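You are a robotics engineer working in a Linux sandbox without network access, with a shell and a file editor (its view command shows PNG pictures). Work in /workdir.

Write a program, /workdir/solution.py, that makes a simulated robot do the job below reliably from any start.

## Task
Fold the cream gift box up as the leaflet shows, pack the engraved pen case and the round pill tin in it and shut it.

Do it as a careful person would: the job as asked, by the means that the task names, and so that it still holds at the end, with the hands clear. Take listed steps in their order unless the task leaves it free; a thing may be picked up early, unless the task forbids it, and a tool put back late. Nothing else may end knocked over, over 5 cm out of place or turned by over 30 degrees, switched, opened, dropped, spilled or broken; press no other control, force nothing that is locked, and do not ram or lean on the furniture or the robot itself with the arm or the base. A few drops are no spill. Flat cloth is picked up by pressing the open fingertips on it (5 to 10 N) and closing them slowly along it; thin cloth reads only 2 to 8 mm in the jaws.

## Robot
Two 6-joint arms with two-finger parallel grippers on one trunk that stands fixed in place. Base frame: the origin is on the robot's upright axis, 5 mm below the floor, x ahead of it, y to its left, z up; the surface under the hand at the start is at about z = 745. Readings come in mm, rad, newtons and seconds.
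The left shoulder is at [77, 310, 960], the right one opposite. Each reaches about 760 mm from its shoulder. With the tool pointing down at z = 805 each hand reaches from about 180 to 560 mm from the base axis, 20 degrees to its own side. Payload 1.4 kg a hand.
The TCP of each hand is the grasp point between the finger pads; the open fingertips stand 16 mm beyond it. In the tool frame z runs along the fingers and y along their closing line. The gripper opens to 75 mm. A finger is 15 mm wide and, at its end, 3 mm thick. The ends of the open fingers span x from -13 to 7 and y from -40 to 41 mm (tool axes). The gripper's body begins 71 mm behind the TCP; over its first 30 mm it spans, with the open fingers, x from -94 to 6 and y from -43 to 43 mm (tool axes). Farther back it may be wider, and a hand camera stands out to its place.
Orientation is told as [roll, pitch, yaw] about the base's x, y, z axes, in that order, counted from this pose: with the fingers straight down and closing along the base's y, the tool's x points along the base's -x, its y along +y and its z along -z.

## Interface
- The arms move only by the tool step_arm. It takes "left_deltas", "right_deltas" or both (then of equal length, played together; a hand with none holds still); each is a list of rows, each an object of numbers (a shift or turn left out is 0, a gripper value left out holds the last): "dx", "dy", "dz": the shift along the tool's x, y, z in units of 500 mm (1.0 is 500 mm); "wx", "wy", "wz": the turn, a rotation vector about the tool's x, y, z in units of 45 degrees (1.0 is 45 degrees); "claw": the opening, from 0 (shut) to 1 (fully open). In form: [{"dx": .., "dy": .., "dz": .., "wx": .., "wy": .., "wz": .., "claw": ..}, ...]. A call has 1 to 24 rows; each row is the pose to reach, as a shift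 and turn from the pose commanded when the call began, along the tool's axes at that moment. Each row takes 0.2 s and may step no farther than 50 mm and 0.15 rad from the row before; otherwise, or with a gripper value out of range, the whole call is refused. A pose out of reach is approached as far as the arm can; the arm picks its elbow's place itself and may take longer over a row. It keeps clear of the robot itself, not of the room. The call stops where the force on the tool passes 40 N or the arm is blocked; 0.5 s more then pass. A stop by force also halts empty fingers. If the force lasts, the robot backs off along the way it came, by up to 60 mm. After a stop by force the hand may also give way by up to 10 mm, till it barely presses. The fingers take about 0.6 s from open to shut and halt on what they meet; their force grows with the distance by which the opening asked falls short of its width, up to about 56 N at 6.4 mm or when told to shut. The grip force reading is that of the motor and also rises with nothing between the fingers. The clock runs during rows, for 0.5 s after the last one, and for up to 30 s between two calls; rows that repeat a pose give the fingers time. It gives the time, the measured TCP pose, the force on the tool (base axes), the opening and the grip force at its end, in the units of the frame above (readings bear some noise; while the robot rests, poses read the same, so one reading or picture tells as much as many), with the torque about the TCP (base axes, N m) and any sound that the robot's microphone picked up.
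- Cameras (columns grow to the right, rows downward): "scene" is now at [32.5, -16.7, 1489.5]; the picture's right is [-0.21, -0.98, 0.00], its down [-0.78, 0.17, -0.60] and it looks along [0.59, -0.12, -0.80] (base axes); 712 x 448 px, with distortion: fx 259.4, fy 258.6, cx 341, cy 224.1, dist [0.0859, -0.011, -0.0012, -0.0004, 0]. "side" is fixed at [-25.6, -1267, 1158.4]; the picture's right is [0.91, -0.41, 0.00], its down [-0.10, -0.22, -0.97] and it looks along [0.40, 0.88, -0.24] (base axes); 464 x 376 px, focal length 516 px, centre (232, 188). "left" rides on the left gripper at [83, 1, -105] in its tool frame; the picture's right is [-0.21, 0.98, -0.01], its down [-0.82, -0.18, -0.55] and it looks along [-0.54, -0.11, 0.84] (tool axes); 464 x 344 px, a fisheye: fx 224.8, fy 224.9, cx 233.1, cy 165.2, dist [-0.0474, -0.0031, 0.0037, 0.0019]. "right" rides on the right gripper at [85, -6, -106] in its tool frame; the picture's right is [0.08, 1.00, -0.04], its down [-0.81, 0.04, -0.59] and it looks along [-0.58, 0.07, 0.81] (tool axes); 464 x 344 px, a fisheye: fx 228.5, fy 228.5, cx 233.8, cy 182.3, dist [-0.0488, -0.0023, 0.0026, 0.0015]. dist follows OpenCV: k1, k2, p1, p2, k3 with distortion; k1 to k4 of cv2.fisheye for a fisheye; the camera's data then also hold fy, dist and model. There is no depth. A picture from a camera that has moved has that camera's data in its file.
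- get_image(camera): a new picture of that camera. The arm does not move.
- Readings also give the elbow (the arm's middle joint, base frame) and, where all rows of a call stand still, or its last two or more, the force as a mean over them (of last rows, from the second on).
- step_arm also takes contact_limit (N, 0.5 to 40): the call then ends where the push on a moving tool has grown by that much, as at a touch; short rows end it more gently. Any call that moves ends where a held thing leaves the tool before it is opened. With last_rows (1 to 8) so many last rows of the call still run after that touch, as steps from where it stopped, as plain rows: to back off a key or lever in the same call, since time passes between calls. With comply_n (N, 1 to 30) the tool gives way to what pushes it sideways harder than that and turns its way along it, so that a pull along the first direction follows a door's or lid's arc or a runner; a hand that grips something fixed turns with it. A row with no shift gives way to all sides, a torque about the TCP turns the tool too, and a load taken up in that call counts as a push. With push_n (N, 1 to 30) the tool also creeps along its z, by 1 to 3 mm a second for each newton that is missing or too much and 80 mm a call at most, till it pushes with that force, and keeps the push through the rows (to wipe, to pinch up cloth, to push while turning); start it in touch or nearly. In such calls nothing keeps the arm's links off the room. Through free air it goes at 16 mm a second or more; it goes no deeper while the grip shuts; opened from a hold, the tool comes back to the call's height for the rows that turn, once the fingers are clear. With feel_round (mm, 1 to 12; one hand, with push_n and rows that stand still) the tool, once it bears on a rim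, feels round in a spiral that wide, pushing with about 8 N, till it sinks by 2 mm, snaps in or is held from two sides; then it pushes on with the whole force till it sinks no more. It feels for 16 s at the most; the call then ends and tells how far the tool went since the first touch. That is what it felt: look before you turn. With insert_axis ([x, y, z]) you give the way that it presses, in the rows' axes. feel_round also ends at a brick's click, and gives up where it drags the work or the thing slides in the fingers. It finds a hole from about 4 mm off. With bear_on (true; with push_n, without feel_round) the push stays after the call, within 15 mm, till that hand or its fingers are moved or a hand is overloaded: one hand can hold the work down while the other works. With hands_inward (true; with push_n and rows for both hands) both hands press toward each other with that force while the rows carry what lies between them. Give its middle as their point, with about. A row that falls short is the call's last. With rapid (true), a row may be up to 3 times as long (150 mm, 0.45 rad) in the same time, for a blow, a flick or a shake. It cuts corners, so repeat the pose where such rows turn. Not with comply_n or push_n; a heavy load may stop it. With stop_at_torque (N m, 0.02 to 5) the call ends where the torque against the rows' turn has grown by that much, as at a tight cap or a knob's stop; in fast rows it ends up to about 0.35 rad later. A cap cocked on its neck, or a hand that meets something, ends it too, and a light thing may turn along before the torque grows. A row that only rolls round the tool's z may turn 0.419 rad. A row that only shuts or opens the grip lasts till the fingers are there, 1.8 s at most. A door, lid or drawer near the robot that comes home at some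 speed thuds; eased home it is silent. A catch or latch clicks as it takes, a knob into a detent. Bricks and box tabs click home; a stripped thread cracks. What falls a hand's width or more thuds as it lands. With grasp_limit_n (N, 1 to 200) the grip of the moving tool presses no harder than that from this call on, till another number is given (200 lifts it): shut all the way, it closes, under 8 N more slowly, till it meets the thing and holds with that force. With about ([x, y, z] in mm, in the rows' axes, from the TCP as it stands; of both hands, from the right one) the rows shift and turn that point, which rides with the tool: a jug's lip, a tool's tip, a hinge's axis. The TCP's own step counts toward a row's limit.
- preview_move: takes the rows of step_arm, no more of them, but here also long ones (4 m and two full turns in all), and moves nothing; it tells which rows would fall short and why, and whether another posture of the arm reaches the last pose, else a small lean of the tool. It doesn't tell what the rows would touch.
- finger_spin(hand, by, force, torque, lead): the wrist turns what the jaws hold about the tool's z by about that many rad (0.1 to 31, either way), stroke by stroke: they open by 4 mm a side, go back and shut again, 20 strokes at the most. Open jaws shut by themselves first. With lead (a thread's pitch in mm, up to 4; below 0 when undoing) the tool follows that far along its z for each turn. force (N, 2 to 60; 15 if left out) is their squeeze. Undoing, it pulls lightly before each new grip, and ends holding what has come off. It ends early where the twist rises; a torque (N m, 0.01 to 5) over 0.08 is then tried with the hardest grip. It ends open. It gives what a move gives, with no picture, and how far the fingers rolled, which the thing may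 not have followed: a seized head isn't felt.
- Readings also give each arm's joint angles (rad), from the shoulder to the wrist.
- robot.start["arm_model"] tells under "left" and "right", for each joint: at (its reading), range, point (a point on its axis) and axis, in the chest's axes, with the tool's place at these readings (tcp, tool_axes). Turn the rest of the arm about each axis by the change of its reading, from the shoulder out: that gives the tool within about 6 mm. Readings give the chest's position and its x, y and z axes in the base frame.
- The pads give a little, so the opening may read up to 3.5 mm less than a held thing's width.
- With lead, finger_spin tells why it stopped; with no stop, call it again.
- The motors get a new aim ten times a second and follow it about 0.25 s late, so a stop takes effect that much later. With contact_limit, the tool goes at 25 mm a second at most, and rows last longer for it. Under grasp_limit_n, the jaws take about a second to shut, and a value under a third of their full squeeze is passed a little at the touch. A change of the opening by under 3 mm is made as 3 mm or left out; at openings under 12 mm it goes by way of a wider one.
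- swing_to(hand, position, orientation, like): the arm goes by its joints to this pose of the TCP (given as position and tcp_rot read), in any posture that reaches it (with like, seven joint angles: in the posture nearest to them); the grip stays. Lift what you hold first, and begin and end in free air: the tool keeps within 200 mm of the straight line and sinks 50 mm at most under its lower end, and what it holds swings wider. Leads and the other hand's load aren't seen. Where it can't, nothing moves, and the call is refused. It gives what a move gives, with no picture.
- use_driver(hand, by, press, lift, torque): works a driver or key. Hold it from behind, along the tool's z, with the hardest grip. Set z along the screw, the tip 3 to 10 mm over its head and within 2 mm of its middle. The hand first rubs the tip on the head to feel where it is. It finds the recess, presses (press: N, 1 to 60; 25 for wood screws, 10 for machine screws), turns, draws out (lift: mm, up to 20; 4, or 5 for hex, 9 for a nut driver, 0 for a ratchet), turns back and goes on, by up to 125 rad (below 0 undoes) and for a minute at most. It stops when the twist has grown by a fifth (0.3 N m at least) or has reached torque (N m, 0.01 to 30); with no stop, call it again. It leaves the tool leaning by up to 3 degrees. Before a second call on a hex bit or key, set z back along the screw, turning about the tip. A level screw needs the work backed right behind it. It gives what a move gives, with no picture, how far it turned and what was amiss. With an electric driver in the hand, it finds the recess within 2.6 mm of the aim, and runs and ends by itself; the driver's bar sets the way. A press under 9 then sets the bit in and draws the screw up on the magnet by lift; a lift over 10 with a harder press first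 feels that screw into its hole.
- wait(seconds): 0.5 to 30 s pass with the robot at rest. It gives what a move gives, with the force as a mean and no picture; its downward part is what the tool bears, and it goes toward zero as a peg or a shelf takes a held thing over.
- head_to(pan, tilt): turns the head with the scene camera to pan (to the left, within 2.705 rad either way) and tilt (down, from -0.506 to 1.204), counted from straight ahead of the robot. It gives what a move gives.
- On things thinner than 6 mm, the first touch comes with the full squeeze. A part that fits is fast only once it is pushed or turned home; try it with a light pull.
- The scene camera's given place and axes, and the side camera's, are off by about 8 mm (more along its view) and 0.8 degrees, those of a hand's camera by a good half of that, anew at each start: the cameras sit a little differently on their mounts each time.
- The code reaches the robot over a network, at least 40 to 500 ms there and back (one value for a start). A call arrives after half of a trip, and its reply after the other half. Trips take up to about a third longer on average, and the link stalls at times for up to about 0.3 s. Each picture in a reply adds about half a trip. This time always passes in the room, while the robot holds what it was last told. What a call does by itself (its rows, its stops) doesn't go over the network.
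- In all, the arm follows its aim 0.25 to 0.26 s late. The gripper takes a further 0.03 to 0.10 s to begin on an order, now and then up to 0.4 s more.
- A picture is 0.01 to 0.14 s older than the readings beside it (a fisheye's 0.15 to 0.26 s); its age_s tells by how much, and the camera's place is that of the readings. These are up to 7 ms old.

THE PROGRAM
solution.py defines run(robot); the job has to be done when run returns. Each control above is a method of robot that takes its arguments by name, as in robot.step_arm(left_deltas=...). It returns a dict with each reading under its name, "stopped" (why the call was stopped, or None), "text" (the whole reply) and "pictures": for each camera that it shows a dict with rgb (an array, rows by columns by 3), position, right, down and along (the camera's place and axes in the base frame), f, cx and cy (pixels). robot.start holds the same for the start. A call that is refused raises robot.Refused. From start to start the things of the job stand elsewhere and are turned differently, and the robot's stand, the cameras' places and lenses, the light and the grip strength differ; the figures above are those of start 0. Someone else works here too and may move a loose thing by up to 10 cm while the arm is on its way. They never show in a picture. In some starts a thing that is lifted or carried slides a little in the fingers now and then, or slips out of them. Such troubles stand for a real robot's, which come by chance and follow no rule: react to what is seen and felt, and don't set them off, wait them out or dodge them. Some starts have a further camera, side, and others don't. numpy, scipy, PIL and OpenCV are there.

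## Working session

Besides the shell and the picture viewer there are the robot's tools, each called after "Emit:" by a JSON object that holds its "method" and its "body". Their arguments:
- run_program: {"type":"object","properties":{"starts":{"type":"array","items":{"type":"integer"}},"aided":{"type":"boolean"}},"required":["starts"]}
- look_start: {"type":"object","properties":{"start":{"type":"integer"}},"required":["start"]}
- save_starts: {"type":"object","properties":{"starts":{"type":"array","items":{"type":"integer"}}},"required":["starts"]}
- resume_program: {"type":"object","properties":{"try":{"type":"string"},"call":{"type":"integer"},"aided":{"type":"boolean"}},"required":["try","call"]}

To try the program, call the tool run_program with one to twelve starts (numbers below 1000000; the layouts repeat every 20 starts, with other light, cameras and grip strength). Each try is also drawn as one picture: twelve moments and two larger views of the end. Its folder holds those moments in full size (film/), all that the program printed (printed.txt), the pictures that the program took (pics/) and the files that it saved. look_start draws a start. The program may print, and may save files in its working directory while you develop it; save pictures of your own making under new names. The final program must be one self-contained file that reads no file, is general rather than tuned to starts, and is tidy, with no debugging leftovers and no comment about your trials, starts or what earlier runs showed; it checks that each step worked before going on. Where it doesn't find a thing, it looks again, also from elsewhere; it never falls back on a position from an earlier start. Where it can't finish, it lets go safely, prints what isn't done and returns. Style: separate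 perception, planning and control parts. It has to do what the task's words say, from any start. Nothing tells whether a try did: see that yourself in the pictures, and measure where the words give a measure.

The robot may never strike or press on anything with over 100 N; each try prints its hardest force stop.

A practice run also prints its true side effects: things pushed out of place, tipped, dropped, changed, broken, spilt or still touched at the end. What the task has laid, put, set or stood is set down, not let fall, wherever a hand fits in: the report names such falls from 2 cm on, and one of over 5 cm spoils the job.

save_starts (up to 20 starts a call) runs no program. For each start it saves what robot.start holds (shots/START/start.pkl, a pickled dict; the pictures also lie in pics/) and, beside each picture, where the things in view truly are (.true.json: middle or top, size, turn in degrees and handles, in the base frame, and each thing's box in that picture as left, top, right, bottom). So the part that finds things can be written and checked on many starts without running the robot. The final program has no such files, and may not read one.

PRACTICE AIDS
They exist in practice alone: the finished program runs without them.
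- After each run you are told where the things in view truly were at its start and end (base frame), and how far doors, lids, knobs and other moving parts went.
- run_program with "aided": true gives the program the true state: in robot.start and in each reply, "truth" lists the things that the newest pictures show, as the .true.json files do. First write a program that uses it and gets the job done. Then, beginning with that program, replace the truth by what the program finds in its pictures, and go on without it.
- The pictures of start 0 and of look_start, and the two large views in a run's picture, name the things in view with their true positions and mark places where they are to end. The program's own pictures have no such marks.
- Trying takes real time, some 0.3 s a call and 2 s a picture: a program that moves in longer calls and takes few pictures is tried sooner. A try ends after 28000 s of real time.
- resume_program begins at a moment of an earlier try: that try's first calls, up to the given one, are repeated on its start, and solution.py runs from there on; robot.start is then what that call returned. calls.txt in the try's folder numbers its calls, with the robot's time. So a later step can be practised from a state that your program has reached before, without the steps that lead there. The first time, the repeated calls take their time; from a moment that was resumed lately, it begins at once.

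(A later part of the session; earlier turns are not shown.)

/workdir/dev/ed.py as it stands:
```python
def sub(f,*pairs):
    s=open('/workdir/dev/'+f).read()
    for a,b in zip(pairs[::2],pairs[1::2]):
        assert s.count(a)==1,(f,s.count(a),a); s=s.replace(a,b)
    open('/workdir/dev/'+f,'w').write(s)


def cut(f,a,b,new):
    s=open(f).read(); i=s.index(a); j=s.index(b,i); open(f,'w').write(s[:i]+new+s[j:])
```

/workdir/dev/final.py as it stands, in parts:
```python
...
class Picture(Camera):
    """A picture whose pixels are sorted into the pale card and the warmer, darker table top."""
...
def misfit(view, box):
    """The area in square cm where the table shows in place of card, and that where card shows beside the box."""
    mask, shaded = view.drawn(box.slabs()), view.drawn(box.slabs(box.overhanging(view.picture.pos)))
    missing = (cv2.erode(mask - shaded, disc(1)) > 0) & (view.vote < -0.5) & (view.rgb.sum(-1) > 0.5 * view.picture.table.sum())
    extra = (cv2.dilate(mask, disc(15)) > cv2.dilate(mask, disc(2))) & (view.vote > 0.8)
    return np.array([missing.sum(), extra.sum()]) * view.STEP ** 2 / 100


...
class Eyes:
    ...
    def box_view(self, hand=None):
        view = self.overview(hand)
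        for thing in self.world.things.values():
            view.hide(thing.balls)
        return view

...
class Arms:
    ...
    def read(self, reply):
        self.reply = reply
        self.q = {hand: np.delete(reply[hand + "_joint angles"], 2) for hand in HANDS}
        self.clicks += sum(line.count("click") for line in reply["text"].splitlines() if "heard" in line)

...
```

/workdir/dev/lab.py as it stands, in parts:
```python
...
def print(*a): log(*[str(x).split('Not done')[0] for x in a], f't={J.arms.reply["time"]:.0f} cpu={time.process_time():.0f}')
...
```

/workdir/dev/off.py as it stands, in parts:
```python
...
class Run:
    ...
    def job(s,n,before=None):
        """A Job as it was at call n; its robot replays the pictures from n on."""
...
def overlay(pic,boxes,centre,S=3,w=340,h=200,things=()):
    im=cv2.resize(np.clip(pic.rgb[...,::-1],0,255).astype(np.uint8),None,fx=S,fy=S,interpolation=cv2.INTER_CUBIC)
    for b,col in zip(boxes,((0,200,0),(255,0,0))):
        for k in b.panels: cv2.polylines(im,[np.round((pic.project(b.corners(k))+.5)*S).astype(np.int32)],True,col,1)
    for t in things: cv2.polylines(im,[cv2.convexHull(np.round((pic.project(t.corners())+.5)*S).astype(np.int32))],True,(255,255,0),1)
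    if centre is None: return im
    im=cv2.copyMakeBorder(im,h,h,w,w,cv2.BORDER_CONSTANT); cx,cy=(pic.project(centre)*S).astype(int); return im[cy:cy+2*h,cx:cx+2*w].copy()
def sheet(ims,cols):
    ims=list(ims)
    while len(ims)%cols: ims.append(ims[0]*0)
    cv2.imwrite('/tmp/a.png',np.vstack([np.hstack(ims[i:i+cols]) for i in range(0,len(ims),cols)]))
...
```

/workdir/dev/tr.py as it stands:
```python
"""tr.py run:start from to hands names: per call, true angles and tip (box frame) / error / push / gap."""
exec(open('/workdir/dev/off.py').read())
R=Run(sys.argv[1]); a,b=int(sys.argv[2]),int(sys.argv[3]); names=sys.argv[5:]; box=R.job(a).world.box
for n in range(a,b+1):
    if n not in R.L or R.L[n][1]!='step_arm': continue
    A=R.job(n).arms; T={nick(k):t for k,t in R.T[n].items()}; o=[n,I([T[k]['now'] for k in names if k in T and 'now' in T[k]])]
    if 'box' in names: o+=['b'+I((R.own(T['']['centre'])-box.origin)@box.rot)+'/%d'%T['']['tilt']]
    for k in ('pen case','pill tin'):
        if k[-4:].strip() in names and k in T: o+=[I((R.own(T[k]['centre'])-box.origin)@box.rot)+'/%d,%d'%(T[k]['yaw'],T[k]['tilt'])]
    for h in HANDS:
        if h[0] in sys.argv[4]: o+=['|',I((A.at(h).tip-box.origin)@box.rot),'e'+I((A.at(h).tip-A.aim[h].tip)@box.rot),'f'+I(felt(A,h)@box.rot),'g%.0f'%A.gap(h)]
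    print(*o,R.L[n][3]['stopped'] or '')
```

Emit:
{"method": "run_program", "body": {"starts": [0,1,3,4,5,7,9,17], "aided": true}}

```text
start 0: the program ran to its end; ended at 1485 s after 584 calls; force stops 1, the hardest at 40 N; side effects: none; picture: runs/069_start0/film.png
truly, at the start (base frame, mm): cream gift box middle [425.0, 37.0, 747.0], turned 162.0 degrees; engraved pen case middle [437.0, -503.0, 755.0], turned -163.0 degrees; cream gift box inside top [424.0, 35.0, 748.0], turned 162.0 degrees; round pill tin middle [598.0, 295.0, 755.0], turned -169.0 degrees; cream gift box lid flap middle [317.0, -300.0, 747.0], turned to 0.0 degrees (shut 90.0, open 0.0); cream gift box right front ear middle [339.0, 193.0, 747.0], turned to -0.0 degrees (shut 90.0, open 0.0); cream gift box left lid wing middle [464.0, -232.0, 747.0], turned to 0.0 degrees (shut 90.0, open 0.0); cream gift box lid middle [351.0, -192.0, 747.0], turned to 0.0 degrees (shut 90.0, open 0.0); cream gift box inner wall middle [481.0, 213.0, 747.0], turned to -0.0 degrees (shut 90.0, open 0.0); cream gift box wall top middle [472.0, 184.0, 747.0], turned to -0.0 degrees (shut 90.0, open 0.0); cream gift box right lid wing middle [236.0, -159.0, 747.0], turned to 0.0 degrees (shut 90.0, open 0.0); cream gift box front wall middle [462.0, 154.0, 747.0], turned to -0.0 degrees (shut 90.0, open 0.0)
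truly, at the end (base frame, mm): cream gift box middle [405.0, 46.0, 747.0], turned -174.0 degrees; engraved pen case middle [437.0, -503.0, 755.0], turned -163.0 degrees; cream gift box inside top [406.0, 44.0, 748.0], turned -174.0 degrees; round pill tin middle [598.0, 295.0, 755.0], turned -169.0 degrees; cream gift box lid flap middle [438.0, -289.0, 839.0], turned to 16.0 degrees (shut 90.0, open 0.0); cream gift box right lid wing middle [310.0, -199.0, 802.0], turned to 14.4 degrees (shut 90.0, open 0.0); cream gift box lid middle [428.0, -185.0, 796.0], turned to -2.0 degrees (shut 90.0, open 0.0); cream gift box wall top middle [396.0, 137.0, 803.0], turned to 80.2 degrees (shut 90.0, open 0.0); cream gift box left lid wing middle [546.0, -175.0, 803.0], turned to 15.9 degrees (shut 90.0, open 0.0); cream gift box front wall middle [396.0, 141.0, 775.0], turned to 89.6 degrees (shut 90.0, open 0.0); cream gift box inner wall middle [397.0, 134.0, 776.0], turned to 99.0 degrees (shut 90.0, open 0.0); cream gift box left front ear middle [468.0, 144.0, 775.0], turned to 89.6 degrees (shut 90.0, open 0.0); cream gift box right front ear middle [325.0, 130.0, 775.0], turned to 89.6 degrees (shut 90.0, open 0.0)
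truly, parts that move: cream gift box lid flap turns from 90 (shut) to 0 (open) degrees: 0 at the start, 0 to 34.9 on the way, 16 at the end; cream gift box right front ear turns from 90 (shut) to 0 (open) degrees: -0 at the start, -25.3 to 156.6 on the way, 89.6 at the end; cream gift box left lid wing turns from 90 (shut) to 0 (open) degrees: 0 at the start, 0 to 36.1 on the way, 15.9 at the end; cream gift box lid turns from 90 (shut) to 0 (open) degrees: 0 at the start, -2 to 12.9 on the way, -2 at the end; cream gift box inner wall turns from 90 (shut) to 0 (open) degrees: -0 at the start, -0 to 110.3 on the way, 99 at the end; cream gift box wall top turns from 90 (shut) to 0 (open) degrees: -0 at the start, -0.4 to 98.1 on the way, 80.2 at the end; cream gift box right lid wing turns from 90 (shut) to 0 (open) degrees: 0 at the start, 0 to 36.5 on the way, 14.4 at the end; cream gift box front wall turns from 90 (shut) to 0 (open) degrees: -0 at the start, -1.1 to 90.6 on the way, 89.6 at the end

start 1: the program ran to its end; ended at 1782 s after 716 calls; force stops 0; side effects: none; picture: runs/069_start1/film.png
truly, at the start (base frame, mm): cream gift box middle [377.0, -3.0, 738.0], turned -165.0 degrees; engraved pen case middle [360.0, -444.0, 747.0], turned -81.0 degrees; cream gift box inside top [377.0, -4.0, 740.0], turned -165.0 degrees; round pill tin middle [403.0, 318.0, 747.0], turned 134.0 degrees; cream gift box front wall middle [347.0, 107.0, 738.0], turned to -0.0 degrees (shut 90.0, open 0.0); cream gift box wall top middle [340.0, 135.0, 738.0], turned to -0.0 degrees (shut 90.0, open 0.0); cream gift box inner wall middle [332.0, 163.0, 738.0], turned to -0.0 degrees (shut 90.0, open 0.0); cream gift box right front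 ear middle [219.0, 75.0, 738.0], turned to -0.0 degrees (shut 90.0, open 0.0); cream gift box left front ear middle [474.0, 144.0, 738.0], turned to -0.0 degrees (shut 90.0, open 0.0); cream gift box right side middle [249.0, -37.0, 738.0], turned to 0.0 degrees (shut 90.0, open 0.0); cream gift box right back ear middle [279.0, -146.0, 738.0], turned to 0.0 degrees (shut 90.0, open 0.0); cream gift box left side middle [505.0, 32.0, 738.0], turned to 0.0 degrees (shut 90.0, open 0.0); cream gift box back wall middle [406.0, -112.0, 738.0], turned to -0.0 degrees (shut 90.0, open 0.0); cream gift box right lid wing middle [318.0, -252.0, 738.0], turned to 0.0 degrees (shut 90.0, open 0.0); cream gift box lid middle [435.0, -217.0, 738.0], turned to 0.0 degrees (shut 90.0, open 0.0); cream gift box left back ear middle [534.0, -78.0, 738.0], turned to 0.0 degrees (shut 90.0, open 0.0)
truly, at the end (base frame, mm): cream gift box middle [385.0, 39.0, 738.0], turned -177.0 degrees; engraved pen case middle [387.0, 1.0, 750.0], turned 4.0 degrees; cream gift box inside top [385.0, 37.0, 740.0], turned -177.0 degrees; round pill tin middle [380.0, 69.0, 750.0], turned 136.0 degrees; cream gift box lid flap middle [389.0, -40.0, 953.0], turned to 43.6 degrees (shut 90.0, open 0.0); cream gift box wall top middle [381.0, 123.0, 791.0], turned to 80.7 degrees (shut 90.0, open 0.0); cream gift box lid middle [390.0, -70.0, 859.0], turned to 50.5 degrees (shut 90.0, open 0.0); cream gift box front wall middle [381.0, 126.0, 765.0], turned to 89.5 degrees (shut 90.0, open 0.0); cream gift box inner wall middle [381.0, 119.0, 766.0], turned to 98.4 degrees (shut 90.0, open 0.0); cream gift box left front ear middle [456.0, 126.0, 765.0], turned to 89.6 degrees (shut 90.0, open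 0.0)
truly, parts that move: cream gift box front wall turns from 90 (shut) to 0 (open) degrees: -0 at the start, -0.6 to 90.7 on the way, 89.5 at the end; cream gift box wall top turns from 90 (shut) to 0 (open) degrees: -0 at the start, -0.6 to 98 on the way, 80.7 at the end; cream gift box inner wall turns from 90 (shut) to 0 (open) degrees: -0 at the start, -0 to 108.8 on the way, 98.4 at the end; cream gift box right front ear turns from 90 (shut) to 0 (open) degrees: -0 at the start, -21.9 to 155.8 on the way, 89.6 at the end; cream gift box left front ear turns from 90 (shut) to 0 (open) degrees: -0 at the start, -14.7 to 157.5 on the way, 89.6 at the end; cream gift box right side turns from 90 (shut) to 0 (open) degrees: 0 at the start, 0 to 144 on the way, 89 at the end; cream gift box right back ear turns from 90 (shut) to 0 (open) degrees: 0 at the start, -19.1 to 157.3 on the way, 88.5 at the end; cream gift box left side turns from 90 (shut) to 0 (open) degrees: 0 at the start, 0 to 141.7 on the way, 89 at the end

start 3: the program ran to its end; ended at 1485 s after 672 calls; force stops 0; side effects: none; picture: runs/069_start3/film.png
truly, at the start (base frame, mm): cream gift box middle [450.0, -80.0, 746.0], turned -157.0 degrees; engraved pen case middle [426.0, -457.0, 754.0], turned 108.0 degrees; cream gift box inside top [451.0, -81.0, 747.0], turned -157.0 degrees; round pill tin middle [548.0, 293.0, 755.0], turned 129.0 degrees; cream gift box right back ear middle [385.0, -239.0, 746.0], turned to 0.0 degrees (shut 90.0, open 0.0); cream gift box right side middle [338.0, -126.0, 746.0], turned to 0.0 degrees (shut 90.0, open 0.0); cream gift box right lid wing middle [442.0, -349.0, 746.0], turned to 0.0 degrees (shut 90.0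, open 0.0); cream gift box back wall middle [498.0, -194.0, 746.0], turned to -0.0 degrees (shut 90.0, open 0.0); cream gift box right front ear middle [291.0, -15.0, 746.0], turned to -0.0 degrees (shut 90.0, open 0.0); cream gift box lid middle [543.0, -303.0, 746.0], turned to 0.0 degrees (shut 90.0, open 0.0); cream gift box front wall middle [402.0, 34.0, 746.0], turned to -0.0 degrees (shut 90.0, open 0.0); cream gift box left back ear middle [609.0, -145.0, 746.0], turned to 0.0 degrees (shut 90.0, open 0.0); cream gift box wall top middle [390.0, 63.0, 746.0], turned to -0.0 degrees (shut 90.0, open 0.0); cream gift box left side middle [562.0, -33.0, 746.0], turned to 0.0 degrees (shut 90.0, open 0.0); cream gift box lid flap middle [587.0, -407.0, 746.0], turned to 0.0 degrees (shut 90.0, open 0.0); cream gift box left lid wing middle [647.0, -263.0, 746.0], turned to 0.0 degrees (shut 90.0, open 0.0)
truly, at the end (base frame, mm): cream gift box middle [388.0, 76.0, 746.0], turned 175.0 degrees; engraved pen case middle [379.0, 32.0, 757.0], turned 175.0 degrees; cream gift box inside top [388.0, 75.0, 747.0], turned 175.0 degrees; round pill tin middle [387.0, 106.0, 758.0], turned 123.0 degrees; cream gift box wall top middle [396.0, 169.0, 802.0], turned to 80.9 degrees (shut 90.0, open 0.0); cream gift box front wall middle [396.0, 172.0, 774.0], turned to 89.6 degrees (shut 90.0, open 0.0); cream gift box inner wall middle [396.0, 165.0, 775.0], turned to 98.3 degrees (shut 90.0, open 0.0); cream gift box right front ear middle [331.0, 174.0, 774.0], turned to 89.6 degrees (shut 90.0, open 0.0); cream gift box lid flap middle [395.0, 161.0, 771.0], turned to 88.1 degrees (shut 90.0, open 0.0); cream gift box left front ear middle [461.0, 163.0, 774.0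], turned to 89.6 degrees (shut 90.0, open 0.0)
truly, parts that move: cream gift box right back ear turns from 90 (shut) to 0 (open) degrees: 0 at the start, -27.9 to 157 on the way, 89.6 at the end; cream gift box right side turns from 90 (shut) to 0 (open) degrees: 0 at the start, 0 to 146.9 on the way, 89.5 at the end; cream gift box right lid wing turns from 90 (shut) to 0 (open) degrees: 0 at the start, 0 to 171.2 on the way, 97.4 at the end; cream gift box back wall turns from 90 (shut) to 0 (open) degrees: -0 at the start, -0.6 to 90.4 on the way, 90 at the end; cream gift box right front ear turns from 90 (shut) to 0 (open) degrees: -0 at the start, -28 to 156.6 on the way, 89.6 at the end; cream gift box lid turns from 90 (shut) to 0 (open) degrees: 0 at the start, -1.9 to 92.1 on the way, 92.1 at the end; cream gift box front wall turns from 90 (shut) to 0 (open) degrees: -0 at the start, -0.3 to 90.6 on the way, 89.6 at the end; cream gift box left back ear turns from 90 (shut) to 0 (open) degrees: 0 at the start, -14.8 to 156.5 on the way, 89.6 at the end

start 4: the program ran to its end; ended at 413 s after 196 calls; force stops 0; side effects: none; picture: runs/069_start4/film.png
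truly, at the start (base frame, mm): cream gift box middle [389.0, -77.0, 739.0], turned -175.0 degrees; engraved pen case middle [273.0, -472.0, 747.0], turned -135.0 degrees; cream gift box inside top [389.0, -79.0, 740.0], turned -175.0 degrees; round pill tin middle [594.0, 244.0, 747.0], turned 17.0 degrees; cream gift box right back ear middle [269.0, -206.0, 739.0], turned to 0.0 degrees (shut 90.0, open 0.0); cream gift box back wall middle [399.0, -196.0, 739.0], turned to -0.0 degrees (shut 90.0, open 0.0); cream gift box right lid wing middle [290.0, -323.0, 739.0], turned to 0.0 degrees (shut 90.0, open 0.0); cream gift box lid middle [409.0, -309.0, 739.0], turned to 0.0 degrees (shut 90.0, open 0.0); cream gift box right side middle [259.0, -89.0, 739.0], turned to 0.0 degrees (shut 90.0, open 0.0); cream gift box left back ear middle [529.0, -184.0, 739.0], turned to 0.0 degrees (shut 90.0, open 0.0); cream gift box left lid wing middle [528.0, -303.0, 739.0], turned to 0.0 degrees (shut 90.0, open 0.0); cream gift box lid flap middle [418.0, -418.0, 739.0], turned to 0.0 degrees (shut 90.0, open 0.0); cream gift box left side middle [519.0, -66.0, 739.0], turned to 0.0 degrees (shut 90.0, open 0.0); cream gift box right front ear middle [249.0, 31.0, 739.0], turned to -0.0 degrees (shut 90.0, open 0.0); cream gift box front wall middle [379.0, 41.0, 739.0], turned to -0.0 degrees (shut 90.0, open 0.0); cream gift box wall top middle [376.0, 71.0, 739.0], turned to -0.0 degrees (shut 90.0, open 0.0)
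truly, at the end (base frame, mm): cream gift box middle [389.0, -77.0, 739.0], turned -175.0 degrees; engraved pen case middle [273.0, -472.0, 747.0], turned -135.0 degrees; cream gift box inside top [389.0, -79.0, 740.0], turned -175.0 degrees; round pill tin middle [594.0, 244.0, 747.0], turned 17.0 degrees; cream gift box lid flap middle [418.0, -418.0, 739.0], turned to 0.0 degrees (shut 90.0, open 0.0); cream gift box lid middle [409.0, -309.0, 739.0], turned to 0.0 degrees (shut 90.0, open 0.0); cream gift box right lid wing middle [290.0, -323.0, 739.0], turned to 0.0 degrees (shut 90.0, open 0.0); cream gift box left lid wing middle [528.0, -303.0, 739.0], turned to 0.0 degrees (shut 90.0, open 0.0); cream gift box back wall middle [399.0, -196.0, 739.0], turned to -0.0 degrees (shut 90.0, open 0.0); cream gift box right back ear middle [269.0, -206.0, 739.0], turned to 0.0 degrees (shut 90.0, open 0.0)
truly, parts that move: cream gift box right back ear turns from 90 (shut) to 0 (open) degrees: 0 at the start, 0 to 0 on the way, 0 at the end; cream gift box back wall turns from 90 (shut) to 0 (open) degrees: -0 at the start, -0 to -0 on the way, -0 at the end; cream gift box right lid wing turns from 90 (shut) to 0 (open) degrees: 0 at the start, 0 to 0 on the way, 0 at the end; cream gift box lid turns from 90 (shut) to 0 (open) degrees: 0 at the start, 0 to 0 on the way, 0 at the end; cream gift box right side turns from 90 (shut) to 0 (open) degrees: 0 at the start, 0 to 0 on the way, 0 at the end; cream gift box left back ear turns from 90 (shut) to 0 (open) degrees: 0 at the start, 0 to 0 on the way, 0 at the end; cream gift box left lid wing turns from 90 (shut) to 0 (open) degrees: 0 at the start, 0 to 0 on the way, 0 at the end; cream gift box lid flap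 turns from 90 (shut) to 0 (open) degrees: 0 at the start, 0 to 0 on the way, 0 at the end

start 5: the program ran to its end; ended at 1769 s after 727 calls; force stops 0; side effects: none; picture: runs/069_start5/film.png
truly, at the start (base frame, mm): cream gift box middle [483.0, 115.0, 744.0], turned -178.0 degrees; engraved pen case middle [570.0, -352.0, 753.0], turned -76.0 degrees; cream gift box inside top [483.0, 113.0, 746.0], turned -178.0 degrees; round pill tin middle [433.0, 456.0, 753.0], turned 110.0 degrees; cream gift box right back ear middle [364.0, -2.0, 744.0], turned to 0.0 degrees (shut 90.0, open 0.0); cream gift box right lid wing middle [377.0, -114.0, 744.0], turned to 0.0 degrees (shut 90.0, open 0.0); cream gift box right side middle [361.0, 112.0, 744.0], turned to 0.0 degrees (shut 90.0, open 0.0); cream gift box right front ear middle [358.0, 225.0, 744.0], turned to -0.0 degrees (shut 90.0, open 0.0); cream gift box back wall middle [486.0, 1.0, 744.0], turned to -0.0 degrees (shut 90.0, open 0.0); cream gift box lid middle [489.0, -108.0, 744.0], turned to 0.0 degrees (shut 90.0, open 0.0); cream gift box front wall middle [480.0, 229.0, 744.0], turned to -0.0 degrees (shut 90.0, open 0.0); cream gift box wall top middle [479.0, 258.0, 744.0], turned to -0.0 degrees (shut 90.0, open 0.0); cream gift box lid flap middle [492.0, -212.0, 744.0], turned to 0.0 degrees (shut 90.0, open 0.0); cream gift box inner wall middle [478.0, 287.0, 744.0], turned to -0.0 degrees (shut 90.0, open 0.0); cream gift box left lid wing middle [600.0, -108.0, 744.0], turned to 0.0 degrees (shut 90.0, open 0.0); cream gift box left back ear middle [608.0, 5.0, 744.0], turned to 0.0 degrees (shut 90.0, open 0.0)
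truly, at the end (base frame, mm): cream gift box middle [401.0, 97.0, 744.0], turned 177.0 degrees; engraved pen case middle [395.0, 57.0, 756.0], turned -2.0 degrees; cream gift box inside top [400.0, 95.0, 746.0], turned 177.0 degrees; round pill tin middle [397.0, 125.0, 756.0], turned 108.0 degrees; cream gift box wall top middle [404.0, 182.0, 796.0], turned to 80.0 degrees (shut 90.0, open 0.0); cream gift box front wall middle [404.0, 185.0, 770.0], turned to 89.5 degrees (shut 90.0, open 0.0); cream gift box inner wall middle [404.0, 178.0, 772.0], turned to 99.1 degrees (shut 90.0, open 0.0); cream gift box right front ear middle [337.0, 185.0, 770.0], turned to 89.6 degrees (shut 90.0, open 0.0); cream gift box lid flap middle [404.0, 174.0, 768.0], turned to 87.4 degrees (shut 90.0, open 0.0); cream gift box left front ear middle [470.0, 179.0, 769.0], turned to 89.6 degrees (shut 90.0, open 0.0)
truly, parts that move: cream gift box right back ear turns from 90 (shut) to 0 (open) degrees: 0 at the start, -25 to 156.8 on the way, 89.6 at the end; cream gift box right lid wing turns from 90 (shut) to 0 (open) degrees: 0 at the start, 0 to 167.6 on the way, 95.8 at the end; cream gift box right side turns from 90 (shut) to 0 (open) degrees: 0 at the start, 0 to 145.2 on the way, 89.5 at the end; cream gift box right front ear turns from 90 (shut) to 0 (open) degrees: -0 at the start, -25.1 to 156.3 on the way, 89.6 at the end; cream gift box back wall turns from 90 (shut) to 0 (open) degrees: -0 at the start, -0.7 to 90.5 on the way, 89.4 at the end; cream gift box lid turns from 90 (shut) to 0 (open) degrees: 0 at the start, -2.4 to 92.7 on the way, 92.7 at the end; cream gift box front wall turns from 90 (shut) to 0 (open) degrees: -0 at the start, -1 to 90.8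 on the way, 89.5 at the end; cream gift box wall top turns from 90 (shut) to 0 (open) degrees: -0 at the start, -1.6 to 97.8 on the way, 80 at the end

start 7: the program ran to its end; ended at 1470 s after 581 calls; force stops 0; side effects: none; picture: runs/069_start7/film.png
truly, at the start (base frame, mm): cream gift box middle [360.0, 168.0, 750.0], turned 171.0 degrees; engraved pen case middle [490.0, -247.0, 759.0], turned 24.0 degrees; cream gift box inside top [360.0, 166.0, 752.0], turned 171.0 degrees; round pill tin middle [209.0, 352.0, 759.0], turned 171.0 degrees; cream gift box right front ear middle [262.0, 291.0, 750.0], turned to -0.0 degrees (shut 90.0, open 0.0); cream gift box front wall middle [378.0, 275.0, 750.0], turned to -0.0 degrees (shut 90.0, open 0.0); cream gift box right side middle [245.0, 186.0, 750.0], turned to 0.0 degrees (shut 90.0, open 0.0); cream gift box wall top middle [383.0, 305.0, 750.0], turned to -0.0 degrees (shut 90.0, open 0.0); cream gift box inner wall middle [387.0, 334.0, 750.0], turned to -0.0 degrees (shut 90.0, open 0.0); cream gift box right back ear middle [228.0, 80.0, 750.0], turned to 0.0 degrees (shut 90.0, open 0.0); cream gift box left front ear middle [493.0, 253.0, 750.0], turned to -0.0 degrees (shut 90.0, open 0.0); cream gift box back wall middle [343.0, 60.0, 750.0], turned to -0.0 degrees (shut 90.0, open 0.0); cream gift box left side middle [476.0, 149.0, 750.0], turned to 0.0 degrees (shut 90.0, open 0.0); cream gift box lid flap middle [310.0, -139.0, 750.0], turned to 0.0 degrees (shut 90.0, open 0.0); cream gift box left back ear middle [458.0, 43.0, 750.0], turned to 0.0 degrees (shut 90.0, open 0.0); cream gift box right lid wing middle [220.0, -28.0, 750.0], turned to 0.0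 degrees (shut 90.0, open 0.0)
truly, at the end (base frame, mm): cream gift box middle [358.0, 25.0, 788.0], turned 166.0 degrees; engraved pen case middle [534.0, -329.0, 759.0], turned 22.0 degrees; cream gift box inside top [358.0, 23.0, 789.0], turned 166.0 degrees; round pill tin middle [209.0, 352.0, 759.0], turned 171.0 degrees; cream gift box lid flap middle [287.0, -267.0, 757.0], turned to 16.3 degrees (shut 90.0, open 0.0); cream gift box left lid wing middle [389.0, -195.0, 772.0], turned to 99.2 degrees (shut 90.0, open 0.0); cream gift box wall top middle [369.0, 68.0, 873.0], turned to 79.3 degrees (shut 90.0, open 0.0); cream gift box right front ear middle [311.0, 95.0, 849.0], turned to 89.6 degrees (shut 90.0, open 0.0); cream gift box front wall middle [372.0, 84.0, 850.0], turned to 89.6 degrees (shut 90.0, open 0.0); cream gift box inner wall middle [371.0, 77.0, 848.0], turned to 99.8 degrees (shut 90.0, open 0.0); cream gift box left front ear middle [432.0, 67.0, 847.0], turned to 89.6 degrees (shut 90.0, open 0.0)
truly, parts that move: cream gift box right front ear turns from 90 (shut) to 0 (open) degrees: -0 at the start, -24.3 to 157 on the way, 89.6 at the end; cream gift box front wall turns from 90 (shut) to 0 (open) degrees: -0 at the start, -0 to 90.7 on the way, 89.6 at the end; cream gift box right side turns from 90 (shut) to 0 (open) degrees: 0 at the start, 0 to 145 on the way, 88.7 at the end; cream gift box wall top turns from 90 (shut) to 0 (open) degrees: -0 at the start, -0.2 to 97.7 on the way, 79.3 at the end; cream gift box inner wall turns from 90 (shut) to 0 (open) degrees: -0 at the start, -0 to 110.6 on the way, 99.8 at the end; cream gift box right back ear turns from 90 (shut) to 0 (open) degrees: 0 at the start, -24.2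 to 156.3 on the way, 89.2 at the end; cream gift box left front ear turns from 90 (shut) to 0 (open) degrees: -0 at the start, -10.8 to 156.5 on the way, 89.6 at the end; cream gift box back wall turns from 90 (shut) to 0 (open) degrees: -0 at the start, -2.5 to 77.3 on the way, 27.6 at the end

start 9: the program ran to its end; ended at 1721 s after 756 calls; force stops 0; side effects: none; picture: runs/069_start9/film.png
truly, at the start (base frame, mm): cream gift box middle [342.0, 102.0, 733.0], turned 169.0 degrees; engraved pen case middle [246.0, -369.0, 741.0], turned 124.0 degrees; cream gift box inside top [341.0, 100.0, 734.0], turned 169.0 degrees; round pill tin middle [495.0, 483.0, 741.0], turned 54.0 degrees; cream gift box front wall middle [363.0, 213.0, 733.0], turned to -0.0 degrees (shut 90.0, open 0.0); cream gift box wall top middle [368.0, 242.0, 733.0], turned to -0.0 degrees (shut 90.0, open 0.0); cream gift box inner wall middle [374.0, 271.0, 733.0], turned to -0.0 degrees (shut 90.0, open 0.0); cream gift box right front ear middle [249.0, 232.0, 733.0], turned to -0.0 degrees (shut 90.0, open 0.0); cream gift box right side middle [228.0, 124.0, 733.0], turned to 0.0 degrees (shut 90.0, open 0.0); cream gift box left front ear middle [476.0, 189.0, 733.0], turned to -0.0 degrees (shut 90.0, open 0.0); cream gift box left side middle [455.0, 80.0, 733.0], turned to 0.0 degrees (shut 90.0, open 0.0); cream gift box back wall middle [321.0, -9.0, 733.0], turned to -0.0 degrees (shut 90.0, open 0.0); cream gift box right back ear middle [207.0, 13.0, 733.0], turned to 0.0 degrees (shut 90.0, open 0.0); cream gift box lid flap middle [281.0, -216.0, 733.0], turned to 0.0 degrees (shut 90.0, open 0.0); cream gift box left back ear middle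 [434.0, -30.0, 733.0], turned to 0.0 degrees (shut 90.0, open 0.0); cream gift box left lid wing middle [404.0, -138.0, 733.0], turned to 0.0 degrees (shut 90.0, open 0.0)
truly, at the end (base frame, mm): cream gift box middle [368.0, 69.0, 733.0], turned 179.0 degrees; engraved pen case middle [367.0, 29.0, 744.0], turned 179.0 degrees; cream gift box inside top [368.0, 67.0, 734.0], turned 179.0 degrees; round pill tin middle [368.0, 100.0, 744.0], turned 23.0 degrees; cream gift box wall top middle [370.0, 152.0, 786.0], turned to 80.5 degrees (shut 90.0, open 0.0)
truly, parts that move: cream gift box front wall turns from 90 (shut) to 0 (open) degrees: -0 at the start, -1 to 91.8 on the way, 89.6 at the end; cream gift box wall top turns from 90 (shut) to 0 (open) degrees: -0 at the start, -0.2 to 99.9 on the way, 80.5 at the end; cream gift box inner wall turns from 90 (shut) to 0 (open) degrees: -0 at the start, -0 to 109.4 on the way, 98.6 at the end; cream gift box right front ear turns from 90 (shut) to 0 (open) degrees: -0 at the start, -16.7 to 157.4 on the way, 89.6 at the end; cream gift box right side turns from 90 (shut) to 0 (open) degrees: 0 at the start, 0 to 143.4 on the way, 89.5 at the end; cream gift box left front ear turns from 90 (shut) to 0 (open) degrees: -0 at the start, -10 to 156.6 on the way, 89.6 at the end; cream gift box left side turns from 90 (shut) to 0 (open) degrees: 0 at the start, 0 to 139.4 on the way, 91.4 at the end; cream gift box back wall turns from 90 (shut) to 0 (open) degrees: -0 at the start, -0.7 to 90.5 on the way, 89.5 at the end

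start 17: the program ran to its end; ended at 1395 s after 603 calls; force stops 0; side effects: none; picture: runs/069_start17/film.png
truly, at the start (base frame, mm): cream gift box middle [424.0, 104.0, 737.0], turned 24.0 degrees; engraved pen case middle [435.0, -277.0, 746.0], turned -1.0 degrees; cream gift box inside top [423.0, 106.0, 739.0], turned 24.0 degrees; round pill tin middle [569.0, 345.0, 746.0], turned -81.0 degrees; cream gift box left front ear middle [351.0, -51.0, 737.0], turned to -0.0 degrees (shut 90.0, open 0.0); cream gift box left side middle [305.0, 51.0, 737.0], turned to 0.0 degrees (shut 90.0, open 0.0); cream gift box wall top middle [481.0, -24.0, 737.0], turned to -0.0 degrees (shut 90.0, open 0.0); cream gift box inner wall middle [493.0, -51.0, 737.0], turned to -0.0 degrees (shut 90.0, open 0.0); cream gift box lid flap middle [294.0, 394.0, 737.0], turned to 0.0 degrees (shut 90.0, open 0.0); cream gift box front wall middle [469.0, 3.0, 737.0], turned to -0.0 degrees (shut 90.0, open 0.0); cream gift box left back ear middle [261.0, 152.0, 737.0], turned to 0.0 degrees (shut 90.0, open 0.0); cream gift box lid middle [336.0, 302.0, 737.0], turned to -0.0 degrees (shut 90.0, open 0.0); cream gift box left lid wing middle [225.0, 256.0, 737.0], turned to 0.0 degrees (shut 90.0, open 0.0); cream gift box right lid wing middle [443.0, 354.0, 737.0], turned to 0.0 degrees (shut 90.0, open 0.0); cream gift box back wall middle [379.0, 205.0, 737.0], turned to -0.0 degrees (shut 90.0, open 0.0); cream gift box right front ear middle [588.0, 56.0, 737.0], turned to -0.0 degrees (shut 90.0, open 0.0)
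truly, at the end (base frame, mm): cream gift box middle [385.0, -5.0, 776.0], turned 18.0 degrees; engraved pen case middle [435.0, -277.0, 746.0], turned -1.0 degrees; cream gift box inside top [384.0, -2.0, 777.0], turned 18.0 degrees; round pill tin middle [569.0, 345.0, 746.0], turned -81.0 degrees; cream gift box lid flap middle [291.0, 278.0, 756.0], turned to 56.1 degrees (shut 90.0, open 0.0); cream gift box right lid wing middle [409.0, 225.0, 758.0], turned to 98.7 degrees (shut 90.0, open 0.0); cream gift box left front ear middle [334.0, -83.0, 838.0], turned to 89.6 degrees (shut 90.0, open 0.0); cream gift box wall top middle [399.0, -49.0, 861.0], turned to 80.8 degrees (shut 90.0, open 0.0); cream gift box lid middle [320.0, 192.0, 737.0], turned to -0.4 degrees (shut 90.0, open 0.0); cream gift box front wall middle [404.0, -64.0, 839.0], turned to 89.5 degrees (shut 90.0, open 0.0)
truly, parts that move: cream gift box left front ear turns from 90 (shut) to 0 (open) degrees: -0 at the start, -20.6 to 156.7 on the way, 89.6 at the end; cream gift box left side turns from 90 (shut) to 0 (open) degrees: 0 at the start, 0 to 143.6 on the way, 88.8 at the end; cream gift box wall top turns from 90 (shut) to 0 (open) degrees: -0 at the start, -0.7 to 101.8 on the way, 80.8 at the end; cream gift box inner wall turns from 90 (shut) to 0 (open) degrees: -0 at the start, -0 to 108.7 on the way, 98.4 at the end; cream gift box lid flap turns from 90 (shut) to 0 (open) degrees: 0 at the start, 0 to 100.7 on the way, 56.1 at the end; cream gift box front wall turns from 90 (shut) to 0 (open) degrees: -0 at the start, -0.5 to 90.7 on the way, 89.5 at the end; cream gift box left back ear turns from 90 (shut) to 0 (open) degrees: 0 at the start, -20.6 to 156.6 on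 the way, 88.8 at the end; cream gift box lid turns from 90 (shut) to 0 (open) degrees: -0 at the start, -2.1 to 12.4 on the way, -0.4 at the end
```

```bash
cd /workdir/dev; bash out 8 | cut -c1-260
```

```text
== 069_start0
cal [205 190 55] [416 38 746] -18 76600085005075965380004578069 #105 see case [-1 4] see tin [-0 -0] 
lift:s- l21 STOP#118(3 (left): the held thing ) -> s-=5^22 #128
lift:s- l20 -> s-=19^42 #146
rais:s- l20/25 -> s-=85^145 fe-=-10^0~0 be-=-10^0~0 #177
>370,73,-13#190 lift:s+ l25 STOP#203(15 (left): the force on t) -> s+=3^11 at 357,75,-11 #212
lift:s+ l25 -> s+=17^38 #232
rais:s+ t:fe+ t:fe- t:be+ >384,117,-2#336 t:be- l:inner raise_front l25/8 -> front=46^90 #398
crease_top l8/25 -> front=38^46 top=51^91 #416
curl_inner l12/10 STOP#435(2 (left): the held thing ) (heard: click, click #450) -> front=90 top=80^98 inner=99^110 s+=89 s-=89 #457
l:w+ >395,46,6#490 l:w- l:flap raise_back r25/25 -> back=21^78 #552
[fold:w+>399,107,-13] MOVED? 164 -> #559
[fold:w+>398,112,-13] MOVED? 332 -> #566
[fold:w+>403,66,-15] MOVED? 141 -> #573
[fold:w+>389,113,-11] MOVED? 185 -> #580
Stopped because there is no room for the hands t=1485 cpu=57
== 069_start1
cal [212 175 52] [372 -1 733] 15 99888878799909588889008756969 #106 see case [2 -1] see tin [1 3] 
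l:s+ rais:s+ l:s- rais:s- r9/17 -> s-=85^144~81 fe-=-9^0~0 be-=-7~0 #212
t:fe+ >385,58,1#243 t:fe- >374,10,1#276 t:be+ t:be- l:inner raise_front l25/15 -> front=48^90 #355
crease_top l12/25 -> front=40 top=48^87 inner=7~4 #373
curl_inner l23/18 STOP#393(2 (left): the held thing ) STOP#394(8 (left): the held thing ) (heard: click, click #402) -> front=90 top=80^98 inner=99^109 s+=89 s-=89 #410
l:w+ >384,46,3#442 l:w- l:flap raise_back r15/21 -> back=21^76 #503
fold:w+ r16/25 -> w+=98^172 #530
fold:w- r14/25 -> w-=99^172 #558
fold:flap r25/25 -> back=27 flap=54^99~58 #580
shut r25/25 see case [-0 3] <pen case>381,9> see case/r [-0 3] see case [-3 1] -> #595
see tin [1 3] <pill tin>377,75> see tin/l [-1 1] see tin [2 3] -> #613
see case [-3 1] see tin [2 3] shut r25/25 -> back=86~52 lid=50^89~47 flap=44^78 misfit[19.6 0 ] #647
-> back=49 flap=44~41 w+=97~112 fe-=90~95 misfit[18.9 0 ] #658
shut r25/25 MOVED? 10 -> s+=89~112 misfit[19.1 0.2] #665
-> top=81~0 inner=98~72 misfit[22.4 0 ] #676
shut r25/25 MOVED? 12 -> top=81~24 misfit[20.5 0 ] #683
-> inner=98~48 misfit[22.1 0 ] #694
shut r25/25 MOVED? 12 -> top=81~48 misfit[19.4 0 ] #701
-> top=81~24 misfit[21.4 0 ] #712
Stopped because the lid doesn't stay shut t=1782 cpu=248
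== 069_start3
cal [187 190 55] [448 -81 744 ] 23 99889899967990997669859570887 #105 see case [2 1] see tin [4 1] 
l:s- rais:s- r25/25 -> s-=87^147 fe-=-13^0~0 be-=-13^0~0 #160
[lift:s+>356,84,4] <pen case>375,-530> see case/r [6 -5] see case [4 0] -> #174
-> #187
l:s+ rais:s+ l10/25 -> s+=83^142 poserr[-1.5 -2.3] #240
turn:fe+ l25/25 -> fe+=90^157 poserr[-1.3 -2.4] #259
turn:fe- l9/25 -> fe-=89^157 poserr[-1.1 -2.3] #279
turn:be+ r12/25 -> be+=89^156 poserr[-0.3 -2.5] #299
t:be- lift:inner l18 -> inner=10^28 poserr[-1.5 -2.2] #336
raise_front l25/9 -> front=46^90 #359
crease_top l8/25 -> front=39 top=51^91~47 poserr[-1.2 -2.7] #377
curl_inner l11/11 STOP#397(2 (left): the held thing ) (heard: click, click #403) -> front=90 top=81^98 inner=98^109 s+=89 poserr[-1.3 -2.5] #411
l:w+ [lift:w->370,81,5] -> poserr[-1.1 -2.8] #443
lift:w- r20 -> w-=16^38 poserr[-0.6 -2.8] #461
l:flap raise_back r25/23 -> back=21^77 poserr[-0.9 -2.6] #504
fold:w+ r11/20 -> w+=94^167 poserr[-0.9 -3 ] #531
fold:w- r18/15 -> w-=98^171 poserr[-0.9 -3.2] #559
fold:flap r25/24 -> flap=56^101 #581
>388,70,-5#594 shut r23/25 see case [4 0] <pen case>382,32> see case/r [8 -2] see case [0 0] -> #611
see tin [4 1] <pill tin>388,104> see tin/l [-4 -1] see tin [0 2] -> #628
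see case [0 0] see tin [0 2] shut r23/25 -> back=90 lid=92 flap=88^118~84 s+=90~95 s-=90 #661
-> #672
The box is folded, packed and shut t=1485 cpu=78
== 069_start4
cal [208 185 53] [391 -83 739] 4 97008958998890977985088087097 #106 see case [3 -1] see tin [3 7] 
lift:s- l13 MOVED? 813 -> #115
lift:s- l13 MOVED? 808 -> #122
lift:s- l13 MOVED? 811 -> #129
lift:s- l13 MOVED? 810 -> #136
lift:s- l13 MOVED? 810 -> #143
lift:s- l13 MOVED? 812 -> #150
lift:s- l13 MOVED? 807 -> #157
lift:s- l13 MOVED? 807 -> #164
lift:s- l13 MOVED? 810 -> #171
lift:s- l13 MOVED? 810 -> #178
lift:s- l13 MOVED? 815 -> #185
lift:s- l13 MOVED? 816 -> #192
Stopped because the side- stays flat t=413 cpu=22
== 069_start5
cal [192 176 51] [492 114 741] 2 95869898898676798569698986897 #104 see case [8 -2] see tin [-2 1] 
l:s- rais:s- r25/25 -> s-=86^145~81 fe-=-10^0~0 be-=-10^0~0 #154
>396,91,-2#167 l:s+ rais:s+ t:fe+ t:fe- >374,10,1#271 t:be+ t:be- lift:inner l18 -> inner=11^28~6 #326
lift:inner l18 -> inner=17^39~11 #342
raise_front l25/14 -> front=44^87~40 inner=13^26~18 #365
>375,60,0#378 crease_top l11/25 -> front=38 top=51^90~59 inner=14~4 #396
curl_inner l14/15 STOP#415(2 (left): the held thing ) (heard: click, click #424) -> front=90 top=80^98 inner=99^110~96 s+=89 s-=89 #431
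l:w+ >404,76,11#462 l:w- l:flap raise_back r25/22 -> back=22^79 #521
>371,93,-11#534 fold:w+ r14/14 -> w+=98^171 #562
>365,115,13#573 fold:w- r25/19 -> back=28 w-=96^168 #600
fold:flap r25/25 -> flap=59^105 #622
>414,97,-3#634 shut r24/25 see case [8 -2] <pen case>550,-355> see case/r [-4 -8] see case [7 -2] -> #651
<pen case>407,58> see case/r [3 -2] see case [-1 1] -> #668
see tin [-2 1] <pill tin>410,125> see tin/l [-2 -1] see tin [-1 2] -> #683
see case [-1 3] see tin [-1 2] shut r24/25 -> back=89 lid=93~100 flap=87^119~84 s+=92~97 #716
-> #727
The box is folded, packed and shut t=1769 cpu=87
== 069_start7
cal [180 164 54 ] [362 173 745] -8 99676767879867997967989798789 #105 see case [0 -1] see tin [-2 0] 
l:s+ [rais:s+>drag331,91,-18] -> at 341,110,-14 #139
rais:s+ >391,93,-13#181 l:s- rais:s- l10/12 -> s-=86^145 fe-=-10^0~0 be-=-10^0~0 #232
t:fe+ t:fe- >398,272,-11#284 t:be+ t:be- l:inner raise_front l25/7 -> front=44^89~41 #367
>375,146,16#378 crease_top l9/25 -> front=41 top=46^84~50 inner=8^17 #396
curl_inner l11/11 (heard: click, click #425) -> front=90 top=79^98 inner=100^111 s+=89 s-=89 #433
>354,144,7#444 l:w+ l:w- l:flap raise_back r24/13 STOP#514(out of reach) STOP#515(out of reach) STOP#516(out of reach) -> back=28^77 at 351,245,4 #526
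[fold:w+>374,37,-12] <pen case>550,-320> see case/r [4 -1] see case [2 -0] -> #540
-> be+=88~105 #553
fold:w+ r23/14 id
 self.do(partial(to_fold_on_lid, name, most + 3 * attempt), self.hands.hook, {name: rest}, attempt)
 ~~~~~~~^^^^^^^^^^^^^^^^^^^^^^^^^^^^^^^^^^^^^^^^^^^^^^^^^^^^^^^^^^^^^^^^^^^^^^^^^^^^^^^^^^^^^^^^^^^
 File "solution.py", line 2012, in do
 self.carry_out(strokes, perform, self.world.box.folded(outcome), mishaps)
 ~~~~~~~~~~~~~~^^^^^^^^^^^^^^^^^^^^^^^^^^^^^^^^^^^^^^^^^^^^^^^^^^^^^^^^^^^
 File "solution.py", line 2008, in carry_out
 self.eyes.track(expected, mishaps)
 ~~~~~~~~~~~~~~~^^^^^^^^^^^^^^^^^^^
 File "solution.py", line 2203, in g
 if after: after(r, *a, **k)
 ~~~~~^^^^^^^^^^^^
 File "solution.py", line 2225, in tracked
 o.append(f"{nick(k)}={t:.0f}" + (f"^{R.peak[k]:.0f}" if R.peak.get(k, 0) > t + 8 else '') + (f"~{a:.0f}" if abs(a - t) > 3 else '')); G['seen'][k] = t, a
 ~~~~~~^^^
KeyError: 'base'
== 069_start9
cal [179 173 53 ] [339 93 730] -11 89959997848958797764779987788 #106 see case [-2 -3] see tin [3 5] 
l:s+ rais:s+ >375,102,-14#170 l:s- rais:s- l11/18 -> s-=84^143~81 fe-=-5~0 be-=-8^0~0 #220
t:fe+ t:fe- >344,45,-3#271 t:be+ [turn:be->439,179,-19] -> at 428,179,-19 #304
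t:be- l:inner >414,143,-16#356 raise_front l25/12 -> front=44^89 inner=9^19~13 #379
>370,131,-12#392 crease_top l10/25 -> front=36 top=56^100 #412
curl_inner l18/13 STOP#433(3 (left): the held thing ) (heard: click, click #450) -> front=90 top=80^93 inner=99^109 s+=89 s-=89 #458
l:w+ >384,224,-1#489 l:w- l:flap >323,87,0#538 raise_back r18/13 -> back=21^78 s+=91~95 #565
fold:w+ r6/7 -> w+=96^169~100 #593
[fold:w->357,176,18] -> poserr[1.9 1.8] at 347,171,18 #604
fold:w- r25/16 -> back=24 w-=98^172 poserr[2.1 1.5] #630
fold:flap r10/23 -> flap=54^99 poserr[2.1 1.7] #654
>375,60,0#666 shut r25/25 see case [-2 -3] <pen case>340,-390> see case/r [-0 -3] see case [-1 -2] -> #680
<pen case>367,23> see case/r [1 -2] see case [2 1] -> #695
see tin [3 5] <pill tin>368,89> see tin/l [5 -1] see tin [2 1] -> #712
see case [2 1] see tin [2 1] shut r25/25 -> back=90 lid=93~99 flap=87^116 #745
-> lid=93 flap=87~95 poserr[1.5 -2.2] #756
The box is folded, packed and shut t=1721 cpu=87
== 069_start17
cal [206 168 53] [427 104 736] 204 76667764974756655866899597957 #104 see case [-1 -5] see tin [1 -3] 
l:s+ rais:s+ r24/25 -> s+=84^144 fe+=-8~0 be+=-8~0 #153
l:s- rais:s- t:fe+ >372,-31,185#237 t:fe- >390,-3,176#270 t:be+ t:be- l:inner raise_front r15/15 -> front=47^90 top=-1^8~5 #350
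>375,-60,180#363 crease_top r10/25 -> front=37^47~40 top=58^102 inner=7 #381
curl_inner r13/15 STOP#401(2 (right): the held thing) (heard: click, click #407) -> front=90 top=81^98~95 inner=98^109 s+=89 s-=89 #415
>386,-47,171#428 l:w+ l:w- l:flap raise_back l25/25 -> back=22^77 flap=16 #511
fold:w+ l25/25 -> back=26 w+=98^172 #538
>393,-9,198#551 fold:w- l25/12 -> w-=99^172 #580
fold:flap l25/22 id
 self.do(partial(to_fold_on_lid, name, most + 3 * attempt), self.hands.hook, {name: rest}, attempt)
 ~~~~~~~^^^^^^^^^^^^^^^^^^^^^^^^^^^^^^^^^^^^^^^^^^^^^^^^^^^^^^^^^^^^^^^^^^^^^^^^^^^^^^^^^^^^^^^^^^^
 File "solution.py", line 2012, in do
 self.carry_out(strokes, perform, self.world.box.folded(outcome), mishaps)
 ~~~~~~~~~~~~~~^^^^^^^^^^^^^^^^^^^^^^^^^^^^^^^^^^^^^^^^^^^^^^^^^^^^^^^^^^^
 File "solution.py", line 2008, in carry_out
 self.eyes.track(expected, mishaps)
 ~~~~~~~~~~~~~~~^^^^^^^^^^^^^^^^^^^
 File "solution.py", line 2203, in g
 if after: after(r, *a, **k)
 ~~~~~^^^^^^^^^^^^
 File "solution.py", line 2225, in tracked
 o.append(f"{nick(k)}={t:.0f}" + (f"^{R.peak[k]:.0f}" if R.peak.get(k, 0) > t + 8 else '') + (f"~{a:.0f}" if abs(a - t) > 3 else '')); G['seen'][k] = t, a
 ~~~~~~^^^
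KeyError: 'base'
```

```bash
cd /workdir/dev && python3 - <<'E'
from ed import sub
sub('lab.py',"if R.peak.get(k, 0) > t + 8 else","if R.peak.get(k, -99) > t + 8 else")
E
python tr.py 069:1 621 644 lr back lid flap box | cut -c1-130; python3 - <<'E'
exec(open('/workdir/dev/off.py').read())
o=[]
for rn,n in (('069:4',110),('069:0',554),('069:1',646)):
    R=Run(rn); n=min(k for k in R.L if k>=n and R.L[k][1]=='get_image'); J=R.job(n); v=J.eyes.box_view(); P=v.picture; print(n,P.table,P.card,misfit(v,J.world.box))
    o.append(overlay(P,[J.world.box],J.world.box.origin,S=2,w=200,h=140))
    P0=Picture(R.L[min(k for k in R.L if R.L[k][1]=='get_image')][3]['pictures']['scene'],745); print(P0.table,P0.card)
sheet(o,3)
E
```

```text
621 72,6,54 b0,0,0/0 | -1,92,32 e-1,-1,0 f0,0,0 g0 | 1,-135,186 e1,-14,101 f0,2,0 g0 
622 84,6,54 b0,0,0/0 | -1,92,32 e-1,-1,0 f0,0,0 g0 | -1,-118,87 e-1,3,2 f0,1,0 g65 
623 90,70,54 b0,0,0/0 | 1,92,31 e1,2,-1 f-1,-2,0 g0 | -1,-63,58 e-1,0,-1 f0,1,-2 g62 
624 90,71,54 b0,0,0/0 | 0,127,127 e0,0,-1 f0,0,0 g0 | 0,-63,58 e0,0,-2 f0,0,-1 g62 
625 90,71,54 b0,0,0/0 | 0,92,124 e0,0,0 f0,0,0 g0 | 0,-63,58 e0,0,-1 f0,1,-1 g62 
626 90,71,54 b0,0,0/0 | 0,92,113 e0,0,0 f0,0,0 g0 | 0,-63,58 e0,0,-2 f0,0,-1 g62 
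627 90,71,54 b0,0,0/0 | 0,90,104 e0,1,-1 f0,-1,0 g0 | -1,-63,58 e-1,0,-1 f0,0,0 g62 
628 87,75,59 b0,0,0/0 | -1,80,96 e-1,1,1 f0,-3,-1 g0 | 0,-64,58 e0,0,-2 f0,1,0 g62 
629 86,76,78 b1,-4,0/0 | 0,70,91 e0,1,0 f0,-5,-2 g0 | 2,-69,58 e2,-3,-2 f0,4,-1 g62 
630 86,79,73 b1,-7,0/0 | 0,66,89 e0,3,-1 f0,-8,-3 g0 | 1,-72,57 e1,-6,-2 f0,6,-1 g60 
631 86,79,73 b1,-7,0/0 | 0,66,89 e0,3,-1 f0,-10,-3 g0 | 1,-71,57 e1,-6,-2 f0,7,-2 g60 
632 86,81,73 b1,-8,0/0 | 1,66,85 e1,2,2 f0,-10,-3 g0 | 1,-71,56 e1,-6,-3 f0,8,-1 g60 
633 87,83,66 b1,-9,0/0 | 1,68,76 e1,3,0 f0,-10,-3 g0 | -1,-70,54 e-1,-5,-3 f0,9,-2 g60 
634 87,85,60 b1,-9,0/0 | 1,69,71 e1,3,1 f1,-10,-3 g0 | 0,-70,54 e0,-6,-2 f0,9,-1 g60 
635 87,87,52 b1,-9,0/0 | 2,70,67 e2,3,4 f0,-11,-4 g0 | 0,-69,53 e0,-5,-2 f0,10,-1 g60 
636 87,88,41 b1,-9,0/0 | 0,70,63 e0,3,7 f1,-12,-4 g0 | 0,-69,52 e0,-4,-1 f0,10,-3 g60 
637 88,89,34 b1,-9,0/0 | 1,71,62 e1,5,6 f0,-4,-3 g0 | 0,-71,51 e0,-8,-2 f0,4,-7 g60 
638 91,86,37 b1,-8,0/0 | 3,101,67 e3,-1,4 f1,-1,-1 g0 | 0,-67,51 e0,-4,0 f0,2,-8 g59 
639 91,86,35 b1,-7,0/0 | 1,101,103 e1,0,1 f0,0,0 g0 | 0,-67,53 e0,-6,4 f1,2,-10 g57 
640 90,87,22 b1,-7,0/0 | -1,61,58 e-1,-2,3 f0,0,-5 g0 | 0,-67,52 e0,-7,3 f0,2,-9 g57 
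641 86,77,41 b1,-6,0/0 | -1,61,102 e-1,-2,1 f0,0,0 g0 | 0,-63,88 e0,0,-1 f0,0,0 g53 
642 86,77,41 b1,-6,0/0 | -1,61,102 e-1,-2,1 f0,0,0 g0 | -9,-455,380 e-2,-2,3 f1,0,-1 g53 
644 86,50,44 b1,-6,0/0 | 85,298,296 e45,-60,-67 f0,0,0 g0 | -9,-455,380 e-2,-2,4 f1,0,-2 g53 
111 [145.7 145.4 134.6] [186.8 198.3 204.3] [813.1   0. ]
[64.3 40.2 47.6] [161.7 163.3 151.4]
555 [87.1 73.8 72.6] [144.5 171.5 183.3] [164.1   2.6]
[77.3 52.3 57.1] [169.1 181.9 168.8]
647 [96.5 63.4 40. ] [170.1 159.3 134.2] [19.6  0. ]
[97.2 64.4 41.5] [180.1 166.8 139.5]
```

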